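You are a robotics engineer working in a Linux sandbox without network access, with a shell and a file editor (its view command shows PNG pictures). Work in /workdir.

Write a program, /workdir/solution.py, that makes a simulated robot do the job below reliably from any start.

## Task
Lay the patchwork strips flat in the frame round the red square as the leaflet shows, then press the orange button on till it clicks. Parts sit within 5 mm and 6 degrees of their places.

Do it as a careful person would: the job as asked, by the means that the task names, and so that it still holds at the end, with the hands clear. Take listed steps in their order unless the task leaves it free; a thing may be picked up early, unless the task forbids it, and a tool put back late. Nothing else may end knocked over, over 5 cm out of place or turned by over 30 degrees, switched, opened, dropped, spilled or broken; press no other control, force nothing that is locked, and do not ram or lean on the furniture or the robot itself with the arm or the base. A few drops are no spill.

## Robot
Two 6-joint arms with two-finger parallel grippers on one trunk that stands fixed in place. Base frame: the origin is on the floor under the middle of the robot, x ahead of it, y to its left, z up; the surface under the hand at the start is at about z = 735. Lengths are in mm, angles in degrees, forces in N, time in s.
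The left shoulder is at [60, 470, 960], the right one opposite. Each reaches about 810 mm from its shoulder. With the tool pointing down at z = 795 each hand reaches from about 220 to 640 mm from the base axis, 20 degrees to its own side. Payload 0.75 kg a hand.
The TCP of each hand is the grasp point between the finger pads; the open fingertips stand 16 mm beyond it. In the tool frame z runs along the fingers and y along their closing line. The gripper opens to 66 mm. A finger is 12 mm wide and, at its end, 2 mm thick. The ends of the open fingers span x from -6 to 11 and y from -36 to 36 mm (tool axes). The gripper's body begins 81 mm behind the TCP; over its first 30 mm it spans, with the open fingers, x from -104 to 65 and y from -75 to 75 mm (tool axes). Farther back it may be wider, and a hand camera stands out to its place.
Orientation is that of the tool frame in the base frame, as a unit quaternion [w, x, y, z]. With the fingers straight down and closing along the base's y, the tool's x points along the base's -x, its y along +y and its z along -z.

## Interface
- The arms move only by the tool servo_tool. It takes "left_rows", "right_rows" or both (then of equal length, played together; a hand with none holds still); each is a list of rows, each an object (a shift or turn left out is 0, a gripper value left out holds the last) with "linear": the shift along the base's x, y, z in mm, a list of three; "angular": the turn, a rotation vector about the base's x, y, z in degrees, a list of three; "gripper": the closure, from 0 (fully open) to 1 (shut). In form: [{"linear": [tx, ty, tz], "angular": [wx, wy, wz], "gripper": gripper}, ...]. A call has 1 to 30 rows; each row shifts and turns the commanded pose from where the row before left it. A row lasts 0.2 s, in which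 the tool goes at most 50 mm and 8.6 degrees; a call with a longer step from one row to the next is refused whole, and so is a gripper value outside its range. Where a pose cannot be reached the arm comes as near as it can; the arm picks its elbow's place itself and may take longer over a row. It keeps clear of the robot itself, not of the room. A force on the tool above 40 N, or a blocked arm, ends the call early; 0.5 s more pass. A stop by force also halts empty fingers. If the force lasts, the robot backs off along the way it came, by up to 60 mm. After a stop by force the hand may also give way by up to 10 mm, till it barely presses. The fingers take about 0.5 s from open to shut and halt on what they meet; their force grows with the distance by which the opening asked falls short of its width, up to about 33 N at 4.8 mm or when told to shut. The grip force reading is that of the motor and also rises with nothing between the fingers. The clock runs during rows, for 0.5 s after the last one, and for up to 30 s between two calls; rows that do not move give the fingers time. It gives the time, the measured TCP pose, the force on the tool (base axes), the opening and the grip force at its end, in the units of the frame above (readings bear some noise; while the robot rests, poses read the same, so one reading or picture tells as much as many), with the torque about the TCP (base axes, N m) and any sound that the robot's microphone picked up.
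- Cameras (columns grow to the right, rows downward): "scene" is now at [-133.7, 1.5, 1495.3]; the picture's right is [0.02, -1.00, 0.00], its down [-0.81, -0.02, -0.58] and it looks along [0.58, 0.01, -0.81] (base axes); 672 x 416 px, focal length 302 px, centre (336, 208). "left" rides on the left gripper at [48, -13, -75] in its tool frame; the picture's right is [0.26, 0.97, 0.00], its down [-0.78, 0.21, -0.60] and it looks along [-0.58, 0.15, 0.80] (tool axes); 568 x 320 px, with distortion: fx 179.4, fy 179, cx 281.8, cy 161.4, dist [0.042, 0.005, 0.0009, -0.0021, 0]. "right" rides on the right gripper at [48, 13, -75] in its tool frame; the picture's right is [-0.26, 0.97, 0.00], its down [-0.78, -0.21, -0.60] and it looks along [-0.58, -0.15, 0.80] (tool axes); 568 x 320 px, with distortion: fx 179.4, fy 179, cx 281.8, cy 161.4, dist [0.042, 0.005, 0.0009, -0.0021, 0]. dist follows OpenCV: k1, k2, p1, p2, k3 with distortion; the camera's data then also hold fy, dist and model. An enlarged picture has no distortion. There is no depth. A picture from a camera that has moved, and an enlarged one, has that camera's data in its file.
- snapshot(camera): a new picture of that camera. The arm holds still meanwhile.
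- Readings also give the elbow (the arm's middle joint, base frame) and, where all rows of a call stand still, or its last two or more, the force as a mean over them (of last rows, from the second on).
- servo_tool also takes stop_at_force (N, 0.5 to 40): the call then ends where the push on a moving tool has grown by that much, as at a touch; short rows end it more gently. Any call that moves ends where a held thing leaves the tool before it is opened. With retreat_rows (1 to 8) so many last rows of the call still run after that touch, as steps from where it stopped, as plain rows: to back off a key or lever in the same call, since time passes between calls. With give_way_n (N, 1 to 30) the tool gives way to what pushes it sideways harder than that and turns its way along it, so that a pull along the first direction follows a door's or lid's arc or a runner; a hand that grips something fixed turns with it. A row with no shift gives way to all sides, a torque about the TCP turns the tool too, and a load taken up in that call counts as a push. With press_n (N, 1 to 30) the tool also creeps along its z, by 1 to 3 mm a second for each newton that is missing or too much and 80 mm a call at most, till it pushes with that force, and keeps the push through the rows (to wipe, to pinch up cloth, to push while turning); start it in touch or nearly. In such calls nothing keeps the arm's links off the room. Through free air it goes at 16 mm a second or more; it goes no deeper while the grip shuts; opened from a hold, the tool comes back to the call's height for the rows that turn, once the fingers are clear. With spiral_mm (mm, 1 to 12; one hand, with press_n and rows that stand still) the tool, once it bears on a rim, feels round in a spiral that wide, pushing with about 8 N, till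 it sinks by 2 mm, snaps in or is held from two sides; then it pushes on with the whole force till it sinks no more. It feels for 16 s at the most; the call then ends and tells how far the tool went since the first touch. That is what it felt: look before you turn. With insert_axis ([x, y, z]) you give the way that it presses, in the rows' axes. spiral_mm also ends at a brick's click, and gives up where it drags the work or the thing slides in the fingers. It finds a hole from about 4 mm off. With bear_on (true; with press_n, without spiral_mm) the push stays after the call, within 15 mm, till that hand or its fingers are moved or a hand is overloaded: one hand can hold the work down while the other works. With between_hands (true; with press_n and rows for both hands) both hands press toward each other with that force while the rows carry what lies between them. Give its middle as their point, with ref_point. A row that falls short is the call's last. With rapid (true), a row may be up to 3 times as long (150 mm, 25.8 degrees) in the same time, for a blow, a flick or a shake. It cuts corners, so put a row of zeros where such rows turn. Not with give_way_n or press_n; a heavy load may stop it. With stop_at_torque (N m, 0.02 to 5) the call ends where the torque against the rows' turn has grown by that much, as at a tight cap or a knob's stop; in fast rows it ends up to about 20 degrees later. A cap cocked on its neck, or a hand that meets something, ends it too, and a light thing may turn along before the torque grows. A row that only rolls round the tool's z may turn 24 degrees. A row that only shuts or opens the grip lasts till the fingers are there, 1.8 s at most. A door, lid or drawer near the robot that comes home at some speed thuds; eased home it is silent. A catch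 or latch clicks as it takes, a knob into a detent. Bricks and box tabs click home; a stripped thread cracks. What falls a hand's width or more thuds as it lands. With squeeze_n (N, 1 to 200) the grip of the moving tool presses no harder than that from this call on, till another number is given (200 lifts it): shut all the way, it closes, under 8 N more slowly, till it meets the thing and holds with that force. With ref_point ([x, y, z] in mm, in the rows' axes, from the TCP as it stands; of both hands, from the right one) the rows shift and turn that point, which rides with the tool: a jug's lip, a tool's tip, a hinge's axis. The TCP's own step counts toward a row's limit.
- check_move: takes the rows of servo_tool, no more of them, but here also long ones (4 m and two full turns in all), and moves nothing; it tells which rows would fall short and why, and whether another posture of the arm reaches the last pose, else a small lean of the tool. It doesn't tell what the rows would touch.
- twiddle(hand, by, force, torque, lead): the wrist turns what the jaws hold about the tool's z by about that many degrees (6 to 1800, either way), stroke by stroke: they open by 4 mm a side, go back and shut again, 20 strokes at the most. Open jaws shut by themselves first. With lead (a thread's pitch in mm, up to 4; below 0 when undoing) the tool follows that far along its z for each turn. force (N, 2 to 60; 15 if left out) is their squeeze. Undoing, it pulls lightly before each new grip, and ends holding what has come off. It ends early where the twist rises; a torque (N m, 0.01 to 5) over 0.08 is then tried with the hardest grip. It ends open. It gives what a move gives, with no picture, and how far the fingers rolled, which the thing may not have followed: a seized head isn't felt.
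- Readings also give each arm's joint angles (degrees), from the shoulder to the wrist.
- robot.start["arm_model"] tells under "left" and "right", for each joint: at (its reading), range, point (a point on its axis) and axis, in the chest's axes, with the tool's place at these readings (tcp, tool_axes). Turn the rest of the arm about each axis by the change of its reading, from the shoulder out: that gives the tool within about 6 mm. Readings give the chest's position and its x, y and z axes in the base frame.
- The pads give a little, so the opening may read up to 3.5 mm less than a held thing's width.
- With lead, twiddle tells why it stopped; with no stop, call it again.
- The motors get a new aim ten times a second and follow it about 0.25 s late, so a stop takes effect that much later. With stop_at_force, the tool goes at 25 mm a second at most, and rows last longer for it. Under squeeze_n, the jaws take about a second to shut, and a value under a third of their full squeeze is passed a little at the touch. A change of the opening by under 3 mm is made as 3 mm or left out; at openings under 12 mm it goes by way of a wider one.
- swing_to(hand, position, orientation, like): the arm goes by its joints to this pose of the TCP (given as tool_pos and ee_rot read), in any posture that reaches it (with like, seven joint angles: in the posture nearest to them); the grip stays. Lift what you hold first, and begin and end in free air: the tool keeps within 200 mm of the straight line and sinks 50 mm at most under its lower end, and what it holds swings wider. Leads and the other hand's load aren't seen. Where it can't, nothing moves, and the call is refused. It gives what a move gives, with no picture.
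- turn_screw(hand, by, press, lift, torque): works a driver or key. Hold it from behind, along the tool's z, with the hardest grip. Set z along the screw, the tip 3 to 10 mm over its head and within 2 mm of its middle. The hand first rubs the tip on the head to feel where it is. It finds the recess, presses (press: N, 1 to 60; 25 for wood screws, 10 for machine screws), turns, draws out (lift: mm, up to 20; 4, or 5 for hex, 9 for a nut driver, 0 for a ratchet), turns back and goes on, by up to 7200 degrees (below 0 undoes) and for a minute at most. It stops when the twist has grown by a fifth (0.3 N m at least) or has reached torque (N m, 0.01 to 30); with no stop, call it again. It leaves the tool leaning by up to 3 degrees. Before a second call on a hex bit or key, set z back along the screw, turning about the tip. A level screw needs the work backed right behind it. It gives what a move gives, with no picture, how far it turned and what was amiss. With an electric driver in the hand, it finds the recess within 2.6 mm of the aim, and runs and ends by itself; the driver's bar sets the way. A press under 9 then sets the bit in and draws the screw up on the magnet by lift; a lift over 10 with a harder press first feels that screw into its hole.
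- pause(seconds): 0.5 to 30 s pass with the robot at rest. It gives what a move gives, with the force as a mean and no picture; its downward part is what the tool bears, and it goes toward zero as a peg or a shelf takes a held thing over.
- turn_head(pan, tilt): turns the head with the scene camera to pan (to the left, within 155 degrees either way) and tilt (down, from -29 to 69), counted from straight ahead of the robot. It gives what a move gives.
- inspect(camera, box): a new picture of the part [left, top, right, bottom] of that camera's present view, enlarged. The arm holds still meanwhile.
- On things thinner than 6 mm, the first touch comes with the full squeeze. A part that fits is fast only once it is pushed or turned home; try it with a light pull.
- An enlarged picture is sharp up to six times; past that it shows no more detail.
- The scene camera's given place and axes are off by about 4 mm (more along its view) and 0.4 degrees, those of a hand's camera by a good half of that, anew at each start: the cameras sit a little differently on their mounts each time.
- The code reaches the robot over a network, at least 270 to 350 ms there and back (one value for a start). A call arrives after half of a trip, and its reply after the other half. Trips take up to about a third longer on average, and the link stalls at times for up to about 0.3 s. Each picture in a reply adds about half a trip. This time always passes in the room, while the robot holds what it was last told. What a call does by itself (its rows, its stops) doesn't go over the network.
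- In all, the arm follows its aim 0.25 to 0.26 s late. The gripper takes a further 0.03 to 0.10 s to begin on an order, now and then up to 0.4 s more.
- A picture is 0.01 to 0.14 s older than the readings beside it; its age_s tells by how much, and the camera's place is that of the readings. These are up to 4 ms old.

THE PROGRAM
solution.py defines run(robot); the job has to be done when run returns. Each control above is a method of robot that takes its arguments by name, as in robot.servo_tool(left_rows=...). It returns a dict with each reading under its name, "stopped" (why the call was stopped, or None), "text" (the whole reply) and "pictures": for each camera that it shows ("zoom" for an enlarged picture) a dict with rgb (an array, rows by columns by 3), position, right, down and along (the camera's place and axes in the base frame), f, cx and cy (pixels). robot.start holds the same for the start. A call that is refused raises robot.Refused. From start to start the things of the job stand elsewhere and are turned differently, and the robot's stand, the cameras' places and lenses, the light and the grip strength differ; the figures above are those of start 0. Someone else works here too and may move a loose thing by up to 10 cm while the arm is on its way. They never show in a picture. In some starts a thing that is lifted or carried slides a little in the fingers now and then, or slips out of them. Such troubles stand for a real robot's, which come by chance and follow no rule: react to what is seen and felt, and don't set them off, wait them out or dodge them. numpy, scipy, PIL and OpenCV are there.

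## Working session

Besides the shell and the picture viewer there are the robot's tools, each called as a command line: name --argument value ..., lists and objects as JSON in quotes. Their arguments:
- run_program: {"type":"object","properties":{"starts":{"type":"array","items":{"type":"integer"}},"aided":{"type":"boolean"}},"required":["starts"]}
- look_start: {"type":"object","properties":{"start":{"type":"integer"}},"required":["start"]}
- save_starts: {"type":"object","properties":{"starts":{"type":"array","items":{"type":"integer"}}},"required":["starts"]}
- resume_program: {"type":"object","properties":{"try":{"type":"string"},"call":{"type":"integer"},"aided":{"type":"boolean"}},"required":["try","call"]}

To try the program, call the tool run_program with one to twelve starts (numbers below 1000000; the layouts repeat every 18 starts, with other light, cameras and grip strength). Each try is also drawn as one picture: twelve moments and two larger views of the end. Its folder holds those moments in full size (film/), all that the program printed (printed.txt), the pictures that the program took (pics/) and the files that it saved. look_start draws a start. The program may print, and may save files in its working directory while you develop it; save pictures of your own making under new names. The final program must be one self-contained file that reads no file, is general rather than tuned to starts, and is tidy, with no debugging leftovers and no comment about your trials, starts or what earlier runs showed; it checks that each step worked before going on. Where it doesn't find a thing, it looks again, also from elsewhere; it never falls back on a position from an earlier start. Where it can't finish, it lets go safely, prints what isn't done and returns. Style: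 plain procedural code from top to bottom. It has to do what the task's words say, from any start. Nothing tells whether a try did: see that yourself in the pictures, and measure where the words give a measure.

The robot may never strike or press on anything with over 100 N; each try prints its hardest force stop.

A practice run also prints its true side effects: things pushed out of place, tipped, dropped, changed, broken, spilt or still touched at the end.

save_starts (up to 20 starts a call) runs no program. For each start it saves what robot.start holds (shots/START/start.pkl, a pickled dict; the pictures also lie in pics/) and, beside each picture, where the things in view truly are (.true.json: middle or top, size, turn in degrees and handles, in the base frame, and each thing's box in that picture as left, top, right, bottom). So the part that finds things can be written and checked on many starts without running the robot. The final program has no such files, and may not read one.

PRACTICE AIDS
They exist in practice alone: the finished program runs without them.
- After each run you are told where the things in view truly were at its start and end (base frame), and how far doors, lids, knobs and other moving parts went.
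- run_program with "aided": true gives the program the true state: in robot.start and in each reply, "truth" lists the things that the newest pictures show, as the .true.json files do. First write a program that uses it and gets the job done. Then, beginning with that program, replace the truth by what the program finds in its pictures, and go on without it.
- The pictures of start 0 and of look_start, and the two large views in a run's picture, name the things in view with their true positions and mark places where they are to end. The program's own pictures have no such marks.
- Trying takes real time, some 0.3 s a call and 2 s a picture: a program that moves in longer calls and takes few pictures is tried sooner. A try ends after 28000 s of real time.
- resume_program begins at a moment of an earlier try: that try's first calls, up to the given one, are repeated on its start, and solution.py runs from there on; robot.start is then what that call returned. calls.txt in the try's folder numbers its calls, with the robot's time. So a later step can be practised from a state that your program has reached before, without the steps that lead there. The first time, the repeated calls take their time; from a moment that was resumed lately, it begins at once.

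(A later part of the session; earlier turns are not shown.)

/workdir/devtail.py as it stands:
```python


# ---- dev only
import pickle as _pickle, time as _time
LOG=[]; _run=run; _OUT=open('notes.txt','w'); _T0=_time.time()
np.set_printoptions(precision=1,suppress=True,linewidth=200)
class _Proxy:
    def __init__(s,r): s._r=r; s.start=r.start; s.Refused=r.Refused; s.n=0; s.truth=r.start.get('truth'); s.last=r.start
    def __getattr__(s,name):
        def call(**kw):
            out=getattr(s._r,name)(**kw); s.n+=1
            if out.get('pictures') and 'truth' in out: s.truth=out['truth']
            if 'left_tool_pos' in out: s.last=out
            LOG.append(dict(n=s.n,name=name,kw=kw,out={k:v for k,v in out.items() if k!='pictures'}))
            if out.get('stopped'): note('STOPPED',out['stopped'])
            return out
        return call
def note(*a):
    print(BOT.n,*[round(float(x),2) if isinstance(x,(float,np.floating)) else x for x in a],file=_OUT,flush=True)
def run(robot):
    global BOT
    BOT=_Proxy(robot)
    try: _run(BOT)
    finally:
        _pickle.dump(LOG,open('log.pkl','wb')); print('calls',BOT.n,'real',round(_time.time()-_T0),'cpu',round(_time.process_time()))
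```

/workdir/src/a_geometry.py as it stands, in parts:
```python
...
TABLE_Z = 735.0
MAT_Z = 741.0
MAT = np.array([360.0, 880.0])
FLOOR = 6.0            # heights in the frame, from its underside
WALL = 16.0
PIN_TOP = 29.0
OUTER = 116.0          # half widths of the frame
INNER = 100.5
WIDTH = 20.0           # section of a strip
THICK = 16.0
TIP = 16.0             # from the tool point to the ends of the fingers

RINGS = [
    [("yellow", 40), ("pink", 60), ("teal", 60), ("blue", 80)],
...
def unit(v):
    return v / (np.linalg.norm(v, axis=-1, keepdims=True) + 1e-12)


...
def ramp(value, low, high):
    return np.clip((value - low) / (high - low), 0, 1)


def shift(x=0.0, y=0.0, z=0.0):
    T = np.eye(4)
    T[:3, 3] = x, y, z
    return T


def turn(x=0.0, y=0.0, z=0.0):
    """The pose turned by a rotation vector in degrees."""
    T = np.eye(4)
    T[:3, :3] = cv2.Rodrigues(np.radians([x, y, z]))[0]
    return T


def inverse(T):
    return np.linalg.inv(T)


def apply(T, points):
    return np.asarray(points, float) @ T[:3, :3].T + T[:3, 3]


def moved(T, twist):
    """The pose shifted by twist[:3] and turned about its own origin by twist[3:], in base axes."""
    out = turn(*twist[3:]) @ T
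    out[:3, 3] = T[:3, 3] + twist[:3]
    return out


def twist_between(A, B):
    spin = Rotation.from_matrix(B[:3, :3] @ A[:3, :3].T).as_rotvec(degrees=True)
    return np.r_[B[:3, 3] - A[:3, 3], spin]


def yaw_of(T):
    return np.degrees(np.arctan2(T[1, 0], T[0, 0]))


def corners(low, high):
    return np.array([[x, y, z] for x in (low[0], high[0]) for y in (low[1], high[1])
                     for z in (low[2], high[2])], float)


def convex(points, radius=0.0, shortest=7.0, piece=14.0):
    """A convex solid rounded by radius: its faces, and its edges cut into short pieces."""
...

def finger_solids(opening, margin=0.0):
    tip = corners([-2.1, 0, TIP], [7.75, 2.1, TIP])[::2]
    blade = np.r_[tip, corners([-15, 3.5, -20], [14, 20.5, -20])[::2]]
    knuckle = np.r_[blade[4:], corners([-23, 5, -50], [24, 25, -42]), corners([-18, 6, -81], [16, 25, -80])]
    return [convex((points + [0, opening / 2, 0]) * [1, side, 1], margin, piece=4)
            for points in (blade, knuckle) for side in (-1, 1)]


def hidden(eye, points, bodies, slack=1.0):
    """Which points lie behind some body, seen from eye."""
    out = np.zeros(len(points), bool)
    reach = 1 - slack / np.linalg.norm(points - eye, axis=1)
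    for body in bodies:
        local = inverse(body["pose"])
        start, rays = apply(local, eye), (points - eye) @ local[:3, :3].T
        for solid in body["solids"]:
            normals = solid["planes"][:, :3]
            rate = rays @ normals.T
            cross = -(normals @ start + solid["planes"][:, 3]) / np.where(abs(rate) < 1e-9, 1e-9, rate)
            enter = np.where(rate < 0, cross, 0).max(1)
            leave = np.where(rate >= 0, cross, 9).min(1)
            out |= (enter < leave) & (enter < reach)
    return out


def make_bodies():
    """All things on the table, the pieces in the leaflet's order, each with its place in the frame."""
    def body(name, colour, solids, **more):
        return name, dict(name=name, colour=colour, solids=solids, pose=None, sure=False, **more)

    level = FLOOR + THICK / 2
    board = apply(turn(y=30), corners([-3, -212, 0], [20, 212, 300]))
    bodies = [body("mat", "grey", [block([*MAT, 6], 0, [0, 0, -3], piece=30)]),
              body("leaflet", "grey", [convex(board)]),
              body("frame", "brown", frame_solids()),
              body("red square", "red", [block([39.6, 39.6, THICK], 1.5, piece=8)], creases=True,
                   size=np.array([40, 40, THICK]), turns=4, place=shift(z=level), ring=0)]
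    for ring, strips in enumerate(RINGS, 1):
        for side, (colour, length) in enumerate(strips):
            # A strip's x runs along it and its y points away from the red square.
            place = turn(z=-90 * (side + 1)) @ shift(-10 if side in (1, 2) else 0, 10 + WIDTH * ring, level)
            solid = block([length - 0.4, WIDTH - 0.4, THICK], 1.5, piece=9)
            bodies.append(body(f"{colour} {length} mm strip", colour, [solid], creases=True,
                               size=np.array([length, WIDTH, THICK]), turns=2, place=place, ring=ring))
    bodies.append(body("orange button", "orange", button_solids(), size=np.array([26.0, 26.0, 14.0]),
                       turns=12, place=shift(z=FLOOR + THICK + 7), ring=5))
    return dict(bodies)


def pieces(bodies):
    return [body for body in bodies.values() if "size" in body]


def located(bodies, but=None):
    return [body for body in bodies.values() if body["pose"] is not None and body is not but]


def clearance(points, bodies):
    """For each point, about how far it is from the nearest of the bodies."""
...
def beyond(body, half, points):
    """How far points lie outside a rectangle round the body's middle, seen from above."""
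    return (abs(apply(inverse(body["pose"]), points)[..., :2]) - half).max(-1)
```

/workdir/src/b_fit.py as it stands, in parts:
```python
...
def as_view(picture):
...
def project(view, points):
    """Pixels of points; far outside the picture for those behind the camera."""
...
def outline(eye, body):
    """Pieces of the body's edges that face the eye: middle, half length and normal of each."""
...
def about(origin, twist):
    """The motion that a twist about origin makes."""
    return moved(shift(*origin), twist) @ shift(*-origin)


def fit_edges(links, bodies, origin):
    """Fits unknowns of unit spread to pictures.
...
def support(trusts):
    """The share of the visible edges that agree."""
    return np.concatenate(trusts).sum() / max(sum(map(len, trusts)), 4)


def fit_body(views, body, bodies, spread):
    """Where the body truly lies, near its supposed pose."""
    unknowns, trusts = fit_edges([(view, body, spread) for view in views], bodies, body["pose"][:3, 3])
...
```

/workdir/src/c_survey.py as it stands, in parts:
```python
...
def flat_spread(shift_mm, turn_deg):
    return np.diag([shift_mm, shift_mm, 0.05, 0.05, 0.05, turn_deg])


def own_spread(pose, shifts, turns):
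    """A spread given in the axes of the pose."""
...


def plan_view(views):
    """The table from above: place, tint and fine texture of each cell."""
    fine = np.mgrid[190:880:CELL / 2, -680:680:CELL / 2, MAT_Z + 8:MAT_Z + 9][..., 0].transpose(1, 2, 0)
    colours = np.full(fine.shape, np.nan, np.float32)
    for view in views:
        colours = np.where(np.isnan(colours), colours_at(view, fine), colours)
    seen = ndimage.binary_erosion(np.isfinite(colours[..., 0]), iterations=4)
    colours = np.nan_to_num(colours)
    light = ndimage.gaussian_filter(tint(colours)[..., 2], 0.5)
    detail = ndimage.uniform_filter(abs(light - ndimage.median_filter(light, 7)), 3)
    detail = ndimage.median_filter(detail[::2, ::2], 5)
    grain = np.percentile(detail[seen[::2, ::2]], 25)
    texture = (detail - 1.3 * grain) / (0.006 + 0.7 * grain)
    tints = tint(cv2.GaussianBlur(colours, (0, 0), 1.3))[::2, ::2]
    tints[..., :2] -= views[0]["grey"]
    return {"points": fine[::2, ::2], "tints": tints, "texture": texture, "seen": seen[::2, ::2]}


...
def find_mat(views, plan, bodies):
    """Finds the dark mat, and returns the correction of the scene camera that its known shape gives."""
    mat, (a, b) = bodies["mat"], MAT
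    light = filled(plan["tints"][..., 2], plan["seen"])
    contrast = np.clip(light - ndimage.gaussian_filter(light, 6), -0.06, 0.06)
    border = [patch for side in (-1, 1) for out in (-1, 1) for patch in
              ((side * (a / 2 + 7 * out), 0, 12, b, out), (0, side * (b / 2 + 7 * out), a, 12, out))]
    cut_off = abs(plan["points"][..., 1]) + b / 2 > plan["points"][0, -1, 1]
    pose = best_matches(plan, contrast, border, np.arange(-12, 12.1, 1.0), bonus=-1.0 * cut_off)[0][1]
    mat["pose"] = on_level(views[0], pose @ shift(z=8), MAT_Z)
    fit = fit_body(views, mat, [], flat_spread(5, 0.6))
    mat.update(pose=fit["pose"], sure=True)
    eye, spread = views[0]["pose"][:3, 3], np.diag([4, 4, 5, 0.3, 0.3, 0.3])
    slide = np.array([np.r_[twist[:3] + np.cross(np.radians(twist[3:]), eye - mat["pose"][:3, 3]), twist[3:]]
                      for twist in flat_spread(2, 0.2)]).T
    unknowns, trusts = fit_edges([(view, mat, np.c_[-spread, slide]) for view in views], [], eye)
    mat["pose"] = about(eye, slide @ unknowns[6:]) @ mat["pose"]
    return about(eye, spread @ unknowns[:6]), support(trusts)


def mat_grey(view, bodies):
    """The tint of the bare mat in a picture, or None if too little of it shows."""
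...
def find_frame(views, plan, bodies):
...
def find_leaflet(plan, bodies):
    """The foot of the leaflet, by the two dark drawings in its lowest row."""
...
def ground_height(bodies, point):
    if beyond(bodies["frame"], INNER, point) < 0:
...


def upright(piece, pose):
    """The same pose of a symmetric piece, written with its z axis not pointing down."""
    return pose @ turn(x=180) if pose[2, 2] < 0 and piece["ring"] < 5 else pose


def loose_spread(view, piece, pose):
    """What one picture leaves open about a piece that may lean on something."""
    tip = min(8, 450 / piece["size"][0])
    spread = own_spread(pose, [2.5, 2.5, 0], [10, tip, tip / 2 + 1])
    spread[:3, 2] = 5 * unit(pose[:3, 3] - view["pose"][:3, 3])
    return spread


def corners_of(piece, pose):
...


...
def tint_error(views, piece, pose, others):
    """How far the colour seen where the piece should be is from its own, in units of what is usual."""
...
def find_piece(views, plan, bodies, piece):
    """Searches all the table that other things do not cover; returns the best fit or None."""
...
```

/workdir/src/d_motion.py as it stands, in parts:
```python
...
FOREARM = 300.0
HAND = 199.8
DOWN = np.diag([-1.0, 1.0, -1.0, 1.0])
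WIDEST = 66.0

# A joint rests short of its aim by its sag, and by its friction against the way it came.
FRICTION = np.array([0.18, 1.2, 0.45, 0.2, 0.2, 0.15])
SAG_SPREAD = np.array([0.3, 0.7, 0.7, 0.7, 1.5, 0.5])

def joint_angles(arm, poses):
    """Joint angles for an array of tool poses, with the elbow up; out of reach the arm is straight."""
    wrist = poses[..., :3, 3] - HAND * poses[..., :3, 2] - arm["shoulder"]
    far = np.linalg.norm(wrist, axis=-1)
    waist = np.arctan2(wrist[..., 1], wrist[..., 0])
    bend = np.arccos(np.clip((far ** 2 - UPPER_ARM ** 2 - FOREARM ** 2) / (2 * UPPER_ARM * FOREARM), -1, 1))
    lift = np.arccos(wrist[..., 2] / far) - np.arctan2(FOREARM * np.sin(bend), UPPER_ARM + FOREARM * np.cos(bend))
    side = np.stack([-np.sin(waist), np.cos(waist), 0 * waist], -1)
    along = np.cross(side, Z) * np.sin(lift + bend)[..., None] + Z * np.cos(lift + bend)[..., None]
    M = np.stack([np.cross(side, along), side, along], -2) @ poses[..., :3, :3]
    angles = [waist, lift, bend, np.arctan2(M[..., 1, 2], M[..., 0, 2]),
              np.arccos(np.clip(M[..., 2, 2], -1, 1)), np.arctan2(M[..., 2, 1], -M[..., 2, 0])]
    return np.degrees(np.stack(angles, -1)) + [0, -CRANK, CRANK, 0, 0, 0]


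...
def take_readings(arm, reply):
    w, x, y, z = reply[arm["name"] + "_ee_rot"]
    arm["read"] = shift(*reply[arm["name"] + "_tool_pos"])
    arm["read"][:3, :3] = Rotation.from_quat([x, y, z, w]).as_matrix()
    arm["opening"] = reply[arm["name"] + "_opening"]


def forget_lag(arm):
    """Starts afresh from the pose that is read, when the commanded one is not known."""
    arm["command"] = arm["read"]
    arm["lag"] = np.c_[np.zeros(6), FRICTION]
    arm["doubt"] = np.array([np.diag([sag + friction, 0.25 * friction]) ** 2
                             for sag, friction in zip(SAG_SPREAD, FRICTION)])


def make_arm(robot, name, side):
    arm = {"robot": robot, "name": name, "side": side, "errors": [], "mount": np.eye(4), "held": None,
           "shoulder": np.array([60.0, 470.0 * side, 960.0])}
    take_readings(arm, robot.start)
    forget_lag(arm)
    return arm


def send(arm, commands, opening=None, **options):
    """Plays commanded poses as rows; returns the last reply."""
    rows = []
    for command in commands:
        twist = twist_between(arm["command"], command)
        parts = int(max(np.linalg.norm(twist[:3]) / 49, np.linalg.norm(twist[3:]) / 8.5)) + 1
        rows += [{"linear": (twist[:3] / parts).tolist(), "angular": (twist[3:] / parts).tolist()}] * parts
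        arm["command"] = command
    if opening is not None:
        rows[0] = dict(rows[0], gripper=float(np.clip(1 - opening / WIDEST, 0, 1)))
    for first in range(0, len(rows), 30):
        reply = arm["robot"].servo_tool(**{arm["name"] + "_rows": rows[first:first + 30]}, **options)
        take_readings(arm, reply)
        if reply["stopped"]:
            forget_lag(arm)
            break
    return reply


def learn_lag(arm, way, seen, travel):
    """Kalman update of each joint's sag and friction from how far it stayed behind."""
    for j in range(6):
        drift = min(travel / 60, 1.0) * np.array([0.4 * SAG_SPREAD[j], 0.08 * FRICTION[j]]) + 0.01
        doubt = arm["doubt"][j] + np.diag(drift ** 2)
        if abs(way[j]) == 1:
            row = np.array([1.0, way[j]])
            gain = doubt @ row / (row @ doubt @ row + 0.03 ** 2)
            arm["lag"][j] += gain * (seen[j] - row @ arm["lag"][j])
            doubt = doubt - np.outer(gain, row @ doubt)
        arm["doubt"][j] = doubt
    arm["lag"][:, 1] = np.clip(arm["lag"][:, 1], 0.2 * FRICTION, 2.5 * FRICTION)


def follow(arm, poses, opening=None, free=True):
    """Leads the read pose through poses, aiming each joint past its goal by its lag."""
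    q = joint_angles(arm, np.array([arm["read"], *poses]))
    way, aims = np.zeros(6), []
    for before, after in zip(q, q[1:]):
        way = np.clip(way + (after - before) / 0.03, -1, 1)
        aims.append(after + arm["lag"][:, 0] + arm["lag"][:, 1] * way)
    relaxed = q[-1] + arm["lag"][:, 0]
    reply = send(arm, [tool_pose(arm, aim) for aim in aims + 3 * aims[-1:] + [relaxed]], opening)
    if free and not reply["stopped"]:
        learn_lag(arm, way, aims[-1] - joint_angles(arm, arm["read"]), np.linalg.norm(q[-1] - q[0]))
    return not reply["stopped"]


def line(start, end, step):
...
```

View /workdir/pics/m.png

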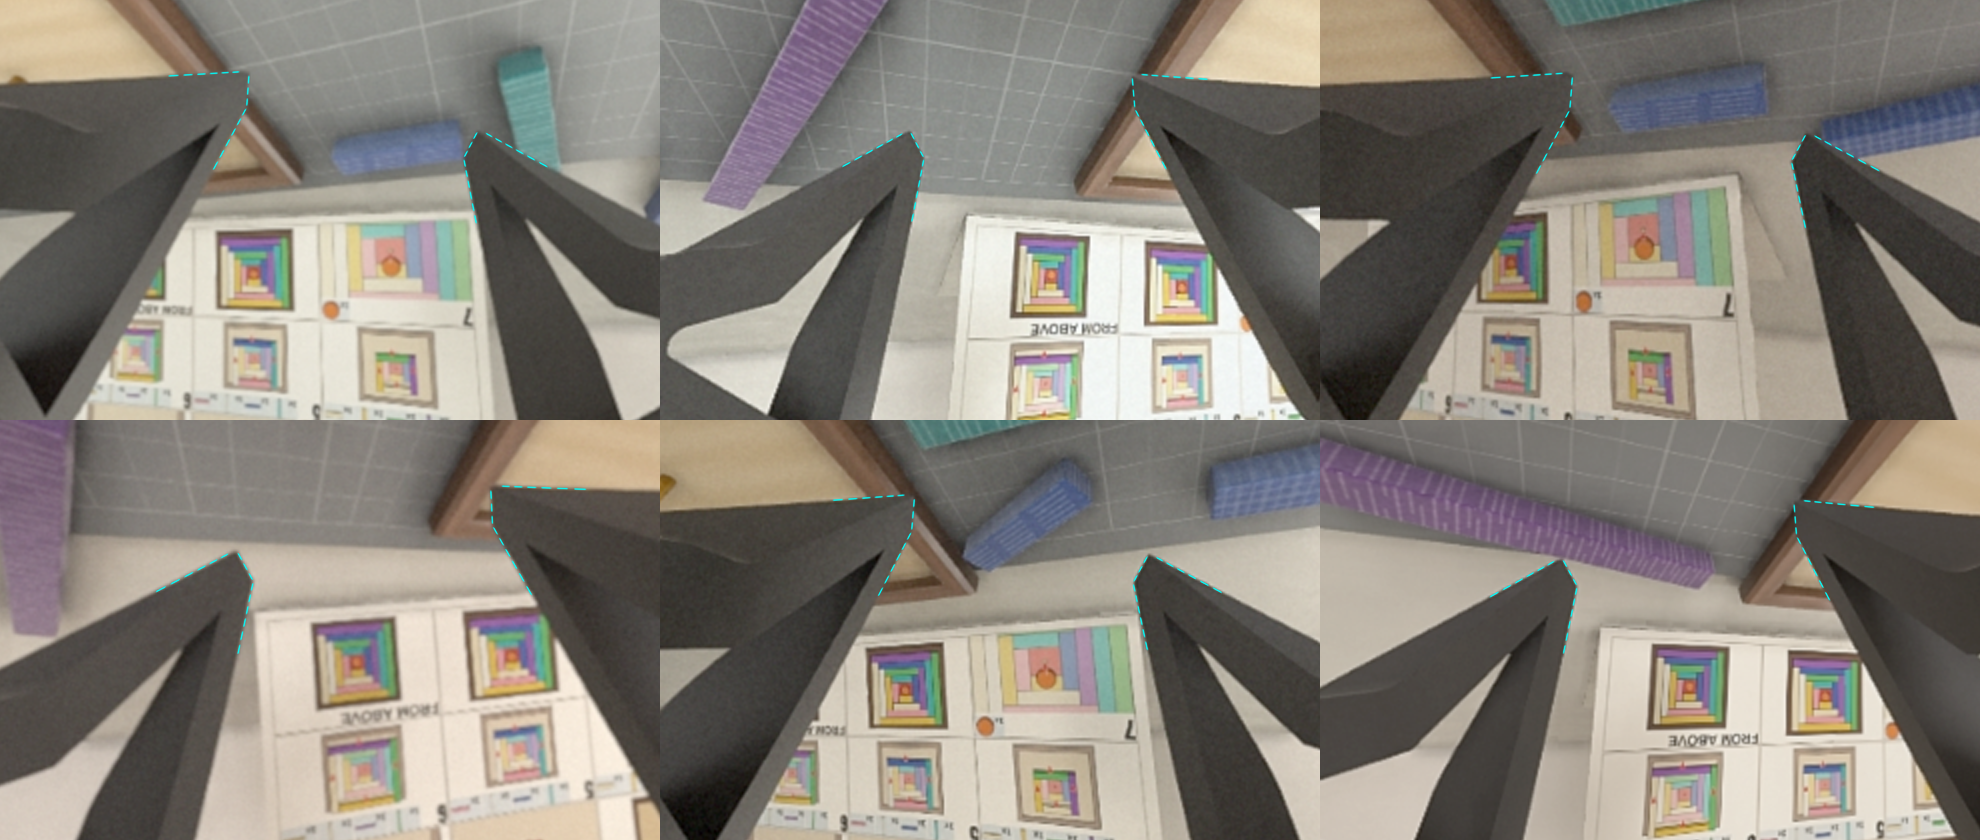

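```bash
cd /workdir && python3 - <<'E'
s=open('src/a_geometry.py').read()
s=s.replace("out[:3, 3] = T[:3, 3] + twist[:3]","out[..., :3, 3] = T[..., :3, 3] + twist[:3]")
a=s.index('def finger_solids'); b=s.index('def hidden')
s=s[:a]+'''def finger_points(opening, shares):
    """Corners of cuts through both fingers, at shares of the way from their ends to where they bend."""
    end = corners([-2.1, 0, TIP], [7.75, 2.1, TIP])[::2]
    bend = corners([-15, 3.5, -20], [14, 20.5, -20])[::2]
    finger = np.concatenate([end + share * (bend - end) for share in shares]) + [0, opening / 2, 0]
    return np.array([finger, finger * [1, -1, 1]])


def fingertip_solids(opening):
    blades = [convex(points, piece=4) for points in finger_points(opening, [0, 1])]
    return [dict(blade, edges=blade["edges"][blade["edges"][:, 0, 2] > -5]) for blade in blades]


def finger_solids(opening, margin):
    knuckle = np.r_[corners([-23, 5, -50], [24, 25, -42]), corners([-18, 6, -81], [16, 25, -80])]
    knuckles = [np.r_[bend, (knuckle + [0, opening / 2, 0]) * [1, side, 1]]
                for bend, side in zip(finger_points(opening, [1]), (1, -1))]
    return [convex(points, margin) for points in [*finger_points(opening, [0, 1]), *knuckles]]


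def gripper_points(opening):
    """Points of the fingers and the gripper's body that would touch something first."""
    boxes = [corners(*box) for box in GRIPPER_BOXES]
    middles = [(box[1::2] + box[[3, 7, 1, 5]]) / 2 for box in boxes]
    return np.concatenate([*finger_points(opening, [0, 0.14, 0.28, 0.45, 0.7, 1]), *boxes, *middles])


'''+s[b:]
s=s.replace('''RINGS = [''','''# The gripper's rail, bracket, motor and camera, as corners in the tool's axes.
GRIPPER_BOXES = [([-22, -75, -112], [22, 75, -81]), ([-104, -24, -135], [-22, 24, -78]),
                 ([-28, -25, -225], [28, 25, -112]), ([22, -30, -112], [66, 30, -68])]

RINGS = [''',1)
open('src/a_geometry.py','w').write(s)
s=open('src/c_survey.py').read()
s=s.replace('''    slide = np.array([np.r_[twist[:3] + np.cross(np.radians(twist[3:]), eye - mat["pose"][:3, 3]), twist[3:]]
                      for twist in flat_spread(2, 0.2)]).T
''','''    slide = recentred(flat_spread(2, 0.2), mat["pose"], eye)
''').replace('''def plan_view''','''def recentred(spread, pose, origin):
    """A spread of twists about the pose's origin, written as twists about another."""
    return np.r_[spread[:3] + np.cross(np.radians(spread[3:].T), origin - pose[:3, 3]).T, spread[3:]]


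def plan_view''').replace("[shift_mm, shift_mm, 0.05, 0.05, 0.05, turn_deg]","[shift_mm, shift_mm, 0.0, 0.0, 0.0, turn_deg]")
a=s.index('def upright'); b=s.index('def loose_spread'); s=s[:a]+s[b:]
open('src/c_survey.py','w').write(s)

s=open('src/d_motion.py').read()
s=s.replace("0.03 ** 2)","0.14 ** 2)").replace("FRICTION = np.array([0.18, 1.2, 0.45, 0.2, 0.2, 0.15])","FRICTION = np.array([0.14, 1.15, 0.42, 0.12, 0.15, 0.15])")
s=s.replace("]) + 0.01\n","]) + [0.04, 0.003]\n").replace("(after - before) / 0.03","(after - before) / 0.08")
s=s.replace('''def joint_angles''','''class Setback(Exception):
    """A step did not go as planned; the arms withdraw and the table is looked over again."""


def joint_angles''',1)
s=s.replace('''            forget_lag(arm)
            break
    return reply''','''            forget_lag(arm)
            raise Setback(reply["stopped"])''').replace('''"""Plays commanded poses as rows; returns the last reply."""''','''"""Plays commanded poses as rows."""''')
s=s.replace('''    reply = send(arm, [tool''','''    send(arm, [tool''').replace('''    if free and not reply["stopped"]:''','''    if free:''').replace('''    return not reply["stopped"]\n''','')
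s=s.replace('''    arm["opening"] = reply[arm["name"] + "_opening"]
''','''    arm["opening"] = reply[arm["name"] + "_opening"]
    arm["force"] = np.array(reply[arm["name"] + "_contact_force"])
    arm["clicks"] += "click" in reply.get("text", "").lower()
''')
s=s.replace('''"errors": [], "mount": np.eye(4), "held": None,
           "shoulder": np.array([60.0, 470.0 * side, 960.0])}
    take_readings(arm, robot.start)
''','''"shoulder": np.array([60.0, 470.0 * side, 960.0]),
           "sightings": [], "grey": np.zeros(2), "held": None, "clicks": 0}
    take_readings(arm, robot.start)
    arm["given camera"] = arm["camera"] = inverse(arm["read"]) @ as_view(robot.start["pictures"][name])["pose"]
''')
s=s.replace('''# A joint rests short''','''# Joint angles within which the arm is at ease, and those it is not to be asked to pass.
EASY = np.array([[-150, -60, 56, -120, 30, -140], [150, 55, 150, 120, 105, 140]])
LIMITS = np.array([[-170, -95, 36, -165, 12, -165], [170, 67, 170, 165, 120, 165]])

# A joint rests short''')
s+='''

def error_near(arm, pose):
    """The twist from the read to the true tool pose, by the sightings of the hand in like postures."""
    if not arm["sightings"]:
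        return np.zeros(6)
    twists = np.array([twist for _, twist in arm["sightings"]])
    apart = np.array([np.linalg.norm(twist_between(seen, pose) * [1, 1, 1, 3, 3, 1]) for seen, _ in arm["sightings"]])
    return twists[-1] if apart[-1] < 60 else np.average(twists, 0, (50 + apart) ** -4.0)


def true_pose(arm):
    return moved(arm["read"], error_near(arm, arm["read"]))


def strain(q):
    """How near joint angles are to their limits: 0 at ease, 1 at the limits."""
    return np.maximum((q[..., None, :] - EASY) / (LIMITS - EASY), 0).max((-1, -2))


def go_straight(arm, goal, step=8.0, within=99.0, opening=None, free=True):
    """Moves the tool along a line, and corrects a few times till it is within so many millimetres."""
    target = moved(goal, -error_near(arm, arm["read"]))
    if strain(joint_angles(arm, target)) > 1.6:
        raise Setback("out of reach")
    for _ in range(5):
        follow(arm, line(arm["read"], target, step), opening, free)
        miss = twist_between(target, arm["read"])
        note("      miss", miss)  # dev
        if np.linalg.norm(miss) < within:
            break
        within *= 1.15


def set_fingers(arm, opening):
    send(arm, [arm["command"]] * 3, opening)


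def as_numbers(pose):
    """Place, yaw, pitch and roll of a tool pose, counted from pointing down."""
    return np.r_[pose[:3, 3], Rotation.from_matrix((pose @ DOWN)[:3, :3]).as_euler("ZYX", degrees=True)]


def as_poses(numbers):
    poses = np.tile(np.eye(4), (len(numbers), 1, 1))
    poses[:, :3, :3] = Rotation.from_euler("ZYX", numbers[:, 3:], degrees=True).as_matrix()
    poses[:, :3, 3] = numbers[:, :3]
    return poses @ DOWN


def points_at(poses, points):
    """The points as each of an array of poses carries them."""
    return points @ poses[..., :3, :3].swapaxes(-1, -2) + poses[..., None, :3, 3]


def routes(start, end, stops):
    """Ways from start to end: turning either way round, on the move or at one of the stops."""
    for laps in (-1, 0, 1):
        last = end + [0, 0, 0, 360 * laps, 0, 0]
        if abs(last[3] - start[3]) < 345:
            yield [start, last]
            for stop in [start[:2], end[:2], *stops]:
                for shares in ((0.5, 0.5), (0.1, 0.9)):
                    yield [start, *(np.r_[stop, (start + share * (last - start))[2:]] for share in shares), last]


def travel(job, arm, goal, opening=None):
    """Goes from one pose above the table to another by the shortest way that the arm can follow."""
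    mat, points = job["bodies"]["mat"], gripper_points(arm["opening"])
    load = np.zeros((1, 3))
    if arm["held"]:
        points, load = np.r_[points, corners_of(arm["held"], arm["grip"])], arm["grip"][None, :3, 3]
    errors = error_near(arm, arm["read"]), error_near(arm, goal)
    stops = [[x, y * arm["side"]] for x in (340, 410, 480, 550) for y in (120, 220, 320)]
    ways = []
    for route in routes(as_numbers(true_pose(arm)), as_numbers(goal), stops):
        counts = [int(max(np.linalg.norm((b - a)[:3]) / 32, np.linalg.norm((b - a)[3:]) / 7.5)) + 1
                  for a, b in zip(route, route[1:])]
        poses = as_poses(np.concatenate([np.linspace(a, b, n + 1)[1:] for a, b, n in zip(route, route[1:], counts)]))
        q = joint_angles(arm, moved(poses, np.mean(errors, 0)))
        faults = (ramp(strain(q), 1.0, 1.6).sum() + (abs(np.diff(q, axis=0)) > 30).sum()
                  + ramp(clearance(points_at(poses, points), [job["bodies"]["leaflet"]]).min(1), 10, -10).sum())
        brink = ramp(apply(inverse(mat["pose"]), points_at(poses, load))[..., 0] + MAT[0] / 2, 40, 0).sum()
        ways.append((len(poses) + 100 * faults + 3 * brink * bool(arm["held"]), faults, poses))
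    _, faults, poses = min(ways, key=lambda way: way[0])
    note("    travel", len(poses), faults)  # dev
    if faults > 3 and goal[2, 3] < MAT_Z + 200:
        raise Setback("no way there")
    follow(arm, [moved(pose, -error) for pose, error in zip(poses, np.linspace(*errors, len(poses) + 1)[1:])], opening)


def parking_pose(arm):
    return shift(220, 490 * arm["side"], 1070) @ DOWN
'''
open('src/d_motion.py','w').write(s)
E
cat > src/e_look.py <<'E'

# ---------------------------------------------------------------- keeping track of the table and the hands


def arm_cover(arm):
    """The gripper and forearm, as a body that hides things from the scene camera."""
    tool, q = true_pose(arm), joint_angles(arm, arm["read"])
    forearm = apply(inverse(turn(z=q[3]) @ turn(y=q[4]) @ turn(z=q[5]) @ shift(z=HAND)),
                    corners([-30, -35, -FOREARM], [30, 35, 20]))
    solids = [convex(points, 3.0, shortest=999) for points in [forearm, *(corners(*box) for box in GRIPPER_BOXES)]]
    return [{"name": "arm", "pose": tool, "solids": solids},
            {"name": "fingers", "pose": tool, "solids": finger_solids(arm["opening"], 1.5)}]


def zoom(job, point, factor):
    """An enlarged picture of the scene round a point."""
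    scene = job["scene"]
    size = np.array(scene["rgb"].shape[1::-1])
    half = size / 2 / factor
    middle = np.clip(project(scene, point), half, size - half)
    reply = job["robot"].inspect(camera="scene", box=np.r_[middle - half, middle + half].astype(int).tolist())
    covers = [cover for arm in job["arms"] for cover in arm_cover(arm)]
    return dict(as_view(reply["pictures"]["zoom"]), pose=scene["pose"], grey=scene["grey"], covers=covers)


def hand_view(job, arm):
    """A picture of the hand's camera, placed where the hand is thought to be."""
    view = as_view(job["robot"].snapshot(camera=arm["name"])["pictures"][arm["name"]])
    arm["read"] = view["pose"] @ inverse(arm["given camera"])
    tool = true_pose(arm)
    if arm["held"]:
        arm["held"]["pose"] = tool @ arm["grip"]
    view.update(pose=tool @ arm["camera"], covers=arm_cover(arm)[1:])
    grey = mat_grey(view, job["bodies"])
    arm["grey"] = view["grey"] = arm["grey"] if grey is None else grey
    return view


def fingertips(arm, pose):
    return {"name": "fingers", "colour": "grey", "pose": pose, "solids": fingertip_solids(arm["opening"])}


def place_of(bodies, piece):
    return bodies["frame"]["pose"] @ piece["place"]


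def in_frame(bodies, piece):
    return piece["pose"] is not None and beyond(bodies["frame"], OUTER, piece["pose"][:3, 3]) < 0


def move_frame(job, pose):
    """Notes a new pose of the frame, and takes along what lies in it."""
    bodies = job["bodies"]
    change = pose @ inverse(bodies["frame"]["pose"])
    for piece in pieces(bodies):
        if in_frame(bodies, piece) and all(arm["held"] is not piece for arm in job["arms"]):
            piece["pose"] = change @ piece["pose"]
    bodies["frame"]["pose"] = pose


def track_frame(job, view, reach=2.0):
    """Follows a small shift of the frame; false if it is not there."""
    bodies = job["bodies"]
    fit = fit_body([view], bodies["frame"], located(bodies), flat_spread(reach, 0.35 * reach))
    note("    frame", twist_between(bodies["frame"]["pose"], fit["pose"])[[0, 1, 5]], fit["support"])  # dev
    if fit["support"] > 0.42:
        move_frame(job, fit["pose"])
    return fit["support"] > 0.42


def locate_hand(job, arm, doubt, piece=None, guesses=None):
    """Looks with both cameras where the hand truly is, and with it a piece that it holds or is near.

    guesses(piece) lists the piece's possible poses as (pose, spread, favour). Returns the best of them, fitted.
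    """
    bodies = job["bodies"]
    near = hand_view(job, arm)
    tool = true_pose(arm)
    origin = tool[:3, 3]
    at_frame = beyond(bodies["frame"], OUTER, origin) < 15
    far = zoom(job, bodies["frame"]["pose"][:3, 3] + 20 * Z if at_frame else origin - 25 * Z, 4.8)
    if at_frame and not track_frame(job, far):
        raise Setback("the frame is not where it was")
    hand, still = doubt * np.diag([2, 2, 2, 0.7, 0.7, 0.7]), np.zeros((6, 6))
    marks = [(near, body, np.c_[-hand, still]) for body in located(bodies, but=piece) if body["sure"]]
    marks.append((dict(far, covers=far["covers"][::2]), fingertips(arm, tool), np.c_[hand, still]))
    fits = []
    for number, (pose, spread, favour) in enumerate(guesses(piece) if piece else [(tool, still, 0)]):
        own = np.c_[hand if arm["held"] else still, recentred(spread, pose, origin)]
        links = [(near, dict(piece, pose=pose), own - np.c_[hand, still]),
                 (far, dict(piece, pose=pose), own)] if piece else []
        unknowns, trusts = fit_edges(marks + links, located(bodies), origin)
        fits.append({"tool": moved(tool, hand @ unknowns[:6]), "pose": about(origin, own @ unknowns) @ pose,
                     "marks": support(trusts[:len(marks)]), "support": support(trusts[-2:]),
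                     "favour": favour, "guess": number})
        fits[-1]["trusts"] = trusts  # dev
    best = max(fits, key=lambda fit: fit["support"] + 0.5 * fit["marks"] + fit["favour"])
    dev_look(job, arm, piece, tool, near, far, fits, best, len(marks))  # dev
    if piece and best["support"] < 0.3:
        raise Setback(f"the {piece['name']} is not where it should be")
    arm["sightings"].append((arm["read"], twist_between(arm["read"], best["tool"])))
    if piece:
        piece["pose"] = best["pose"]
    return best


def calibrate(job, arm):
    """Learns how the camera sits on the hand by the outline of the fingers, then where the hand truly is."""
    links = []
    for x, y, height, opening in ((0, 400, 200, 66), (-60, 300, 140, 45), (-40, 200, 110, 30)):
        above = job["bodies"]["mat"]["pose"] @ shift(x, y * arm["side"], height)
        travel(job, arm, above @ turn(z=-50 * arm["side"]) @ DOWN, opening)
        view = dict(hand_view(job, arm), pose=arm["camera"], covers=[])
        links.append((view, fingertips(arm, np.eye(4)), -2.5 * np.eye(6, 3)))
    unknowns, trusts = fit_edges(links, [], 0 * X)
    note("mount", 2.5 * unknowns, support(trusts))  # dev
    arm["camera"] = shift(*2.5 * unknowns) @ arm["camera"]
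    for doubt in (3.5, 2.0, 3.5, 2.0):
        if locate_hand(job, arm, doubt)["marks"] > 0.45 and doubt < 3:
            return
    arm["sightings"].clear()
    raise Setback(f"the {arm['name']} hand's camera does not show the table as expected")


def roll_of(pose):
    return np.degrees(np.arctan2(pose[2, 1], pose[2, 2]))


def flat_pose(bodies, piece, pose):
    x, y, _ = pose[:3, 3]
    return shift(x, y, ground_height(bodies, pose[:3, 3]) + piece["size"][2] / 2) @ turn(z=yaw_of(pose))


def rise_of(bodies, piece):
    """How far the piece's corners are, at most, from where they would be if it lay flat."""
    flat = flat_pose(bodies, piece, piece["pose"])
    return abs(corners_of(piece, piece["pose"]) - corners_of(piece, flat))[:, 2].max()


def look_at_lying(job, arm, piece, doubt):
    """Finds out from two sides how a piece lies: flat, aslant or on its side."""
    bodies, length = job["bodies"], piece["size"][0]

    def guesses(piece):
        pose = piece["pose"]
        loose = own_spread(pose, [3, 3, 3.5], [10, min(8, 400 / length), 1 + 150 / length])
        found = [(flat_pose(bodies, piece, pose), flat_spread(2, 0.5 + 100 / length), 0.06), (pose, loose, 0)]
        if piece["turns"] == 2 and not piece["sure"]:
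            found.append((pose @ turn(x=90), loose, -0.02))
        return found

    fit = locate_hand(job, arm, doubt, piece, guesses)
    if abs(roll_of(piece["pose"])) > 135:
        piece["pose"] = piece["pose"] @ turn(x=180)
    piece["sure"] = rise_of(bodies, piece) < 3
    if piece["sure"]:
        piece["pose"] = flat_pose(bodies, piece, piece["pose"])
    return fit


def look_at_held(job, arm, doubt):
    """Finds out where the hand is and how the piece sits in its fingers."""
    def guesses(piece):
        tool = true_pose(arm)
        pads = tool @ shift(3, 0, TIP - 3)
        spreads = own_spread(tool, [1.2, 0.6, 1.2], [1, 1, 0.4]), own_spread(tool, [6, 0.6, 4], [1, 6, 0.6])
        return [(piece["pose"], recentred(spread, pads, piece["pose"][:3, 3]), favour)
                for spread, favour in zip(spreads, (0.06, 0))]

    fit = locate_hand(job, arm, doubt, arm["held"], guesses)
    arm["grip"] = inverse(fit["tool"]) @ fit["pose"]


def table_views(job):
    mat = job["bodies"]["mat"]["pose"]
    middle = shift(480, 0, MAT_Z) if mat is None else mat
    return [zoom(job, apply(middle, [0, y, 0]), 2.6) for y in (305, -305)]


def first_look(job):
    """Finds the mat and the leaflet, and learns the scene camera's true place and colour cast."""
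    robot, bodies = job["robot"], job["bodies"]
    robot.turn_head(pan=0, tilt=50)
    job["scene"] = as_view(robot.snapshot(camera="scene")["pictures"]["scene"])
    views = table_views(job)
    plan = plan_view(views)
    grey = np.median(plan["tints"][plan["seen"]], 0)[:2]
    correction, agreement = find_mat([dict(view, grey=grey) for view in views], plan, bodies)
    note("mat", twist_between(job["scene"]["pose"], correction @ job["scene"]["pose"]), agreement)  # dev
    job["scene"]["pose"] = correction @ job["scene"]["pose"]
    job["scene"]["grey"] = np.mean([mat_grey(view, bodies) for view in views], 0)
    bodies["leaflet"]["pose"] = find_leaflet(plan, bodies)


def has_changed(plan, before, piece):
    """Whether the spot where a piece lay looks different now."""
    spot = (beyond(piece, piece["size"][:2] / 2 + 3, plan["points"]) < 0) & plan["seen"] & before["seen"]
    change = (plan["tints"] - before["tints"])[spot] * [1, 1, 0.5]
    return not spot.any() or np.mean(np.linalg.norm(change, axis=1) > 0.09) > 0.04


def near_place(bodies, piece):
    """Whether the piece lies about in its place, so that a push will do to right it."""
    if piece["pose"] is None:
        return False
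    off = inverse(place_of(bodies, piece)) @ piece["pose"]
    if piece["turns"] > 2:
        return np.linalg.norm(off[:3, 3]) < 9 and off[2, 2] > 0.9
    return np.linalg.norm(off[:3, 3]) < 16 and abs(off[0, 0]) > 0.97 and off[2, 2] > 0.8


def look_round(job):
    """Brings the poses of the frame and of all pieces up to date; those not found have none."""
    bodies, frame = job["bodies"], job["bodies"]["frame"]
    views = table_views(job)
    plan = plan_view(views)
    close = None if frame["pose"] is None else zoom(job, frame["pose"][:3, 3], 5.2)
    if close is None or not track_frame(job, close, 3.0):
        pose = find_frame(views, plan, bodies)
        if pose is None:
            raise Setback("the frame is not to be seen")
        frame.update(sure=True, pose=pose if frame["pose"] is None else frame["pose"])
        move_frame(job, pose)
        close = zoom(job, pose[:3, 3], 5.2)
        track_frame(job, close)
    for piece in pieces(bodies):
        if near_place(bodies, piece):
            fit = fit_body([close], piece, located(bodies), flat_spread(1.5, 0.5 + 80 / piece["size"][0]))
            wrong = tint_error([close], piece, fit["pose"], located(bodies, but=piece))
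            if fit["support"] < 0.5 or wrong > 0.6: note("  weak", piece["name"], fit["support"], wrong)  # dev
            piece["pose"] = fit["pose"] if fit["support"] - 0.2 * wrong > 0.1 else None
        elif piece["pose"] is not None and (piece.pop("handled", False) or has_changed(plan, job["plan"], piece)):
            piece["pose"] = None
    job["plan"] = plan
    search(views, plan, bodies)
    dev_round(job, close)  # dev


def search(views, plan, bodies):
    """Looks for the pieces whose poses are not known: the long ones first, and the pale ones last."""
    for piece in sorted(pieces(bodies), key=lambda p: (p["colour"] in ("white", "cream"), -p["size"][0])):
        fit = find_piece(views, plan, bodies, piece) if piece["pose"] is None else None
        if fit:
            piece.update(pose=fit["pose"], sure=fit["sure"])
            note("  found", piece["name"], fit["pose"][:3, 3], fit["sure"], fit["support"], fit["all"])  # dev
E
cat > src/f_plan.py <<'E'

# ---------------------------------------------------------------- choosing grips and resting spots

HIGH_GRIP = 7.0        # a strip is laid held this far down its sides, so the fingers stay above its neighbours
DEEP_GRIP = 11.5
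REGRIP = 3.5           # what it costs to set a piece down on the way, against awkward grips
TIPPED = 40.0          # a strip let go at this roll falls flat
WORK_X = 415.0         # how far ahead both hands reach all of the frame


def grips_on(piece):
    """Ways to hold a piece: tool poses in its axes, whether they are fit for laying it, and their costs."""
    length, _, thick = piece["size"]
    strip = piece["turns"] == 2
    grips = []
    for depth in (HIGH_GRIP, DEEP_GRIP) if strip else (DEEP_GRIP,):
        room = min(length / 2 - 12, 36 if depth == HIGH_GRIP else 72) * strip
        for lean in range(-35, 50, 7):
            pose = turn(y=-lean) @ DOWN
            pads = apply(pose, [3, 0, TIP - 3])[0]
            lowest = apply(pose, finger_points(0, [0]))[..., 2].min()
            for along in np.unique(np.clip(np.arange(-72, 73, 12), -room, room)):
                cost = 0.5 * (lean / 25) ** 2 + 0.5 * (along / 28) ** 2 + lean / 100
                cost = 0.6 * cost - 0.3 if strip and depth == DEEP_GRIP else cost
                for yaw in np.arange(0, 360, 360 / piece["turns"]):
                    grips.append((turn(z=yaw) @ shift(along - pads, 0, thick / 2 - depth - lowest) @ pose,
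                                  depth == HIGH_GRIP or not strip, cost))
    return [np.array(column) for column in zip(*grips)]


def pose_cost(arm, poses, opening=0.0, obstacles=()):
    """How awkward each of an array of tool poses is for the arm, and how tight; infinite if impossible."""
    error = np.mean([twist for _, twist in arm["sightings"]], 0)
    cost = strain(joint_angles(arm, moved(poses, -error))) ** 2
    cost[cost > 1] = np.inf
    possible = np.isfinite(cost)
    if len(obstacles) and possible.any():
        points = points_at(poses[possible], gripper_points(opening))
        large = [body for body in obstacles if body["name"] in ("mat", "leaflet")]
        small = [body for body in obstacles if body["name"] not in ("mat", "leaflet")]
        room = clearance(points, small) - 8 * (gripper_points(opening)[:, 2] < -50)
        tight = (np.maximum(3 - room.min(-1), 0) / 2.5) ** 2
        cost[possible] += np.where(clearance(points[:, 24:][:, 24:], large).min(-1) < 8, np.inf, tight)
    return cost


def opening_for(piece):
    return piece["size"][1] + (13 if piece["sure"] and piece["turns"] == 2 else 18)


def frame_goal(bodies):
    """Where the frame is to be drawn to for the work, as near as the mat allows."""
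    frame = bodies["frame"]["pose"]
    room = (inverse(bodies["mat"]["pose"]) @ frame)[0, 3] + MAT[0] / 2 - OUTER + 12
    return frame @ shift(-np.clip(frame[0, 3] - WORK_X, 0, max(room, 0)))


def lane(start, end):
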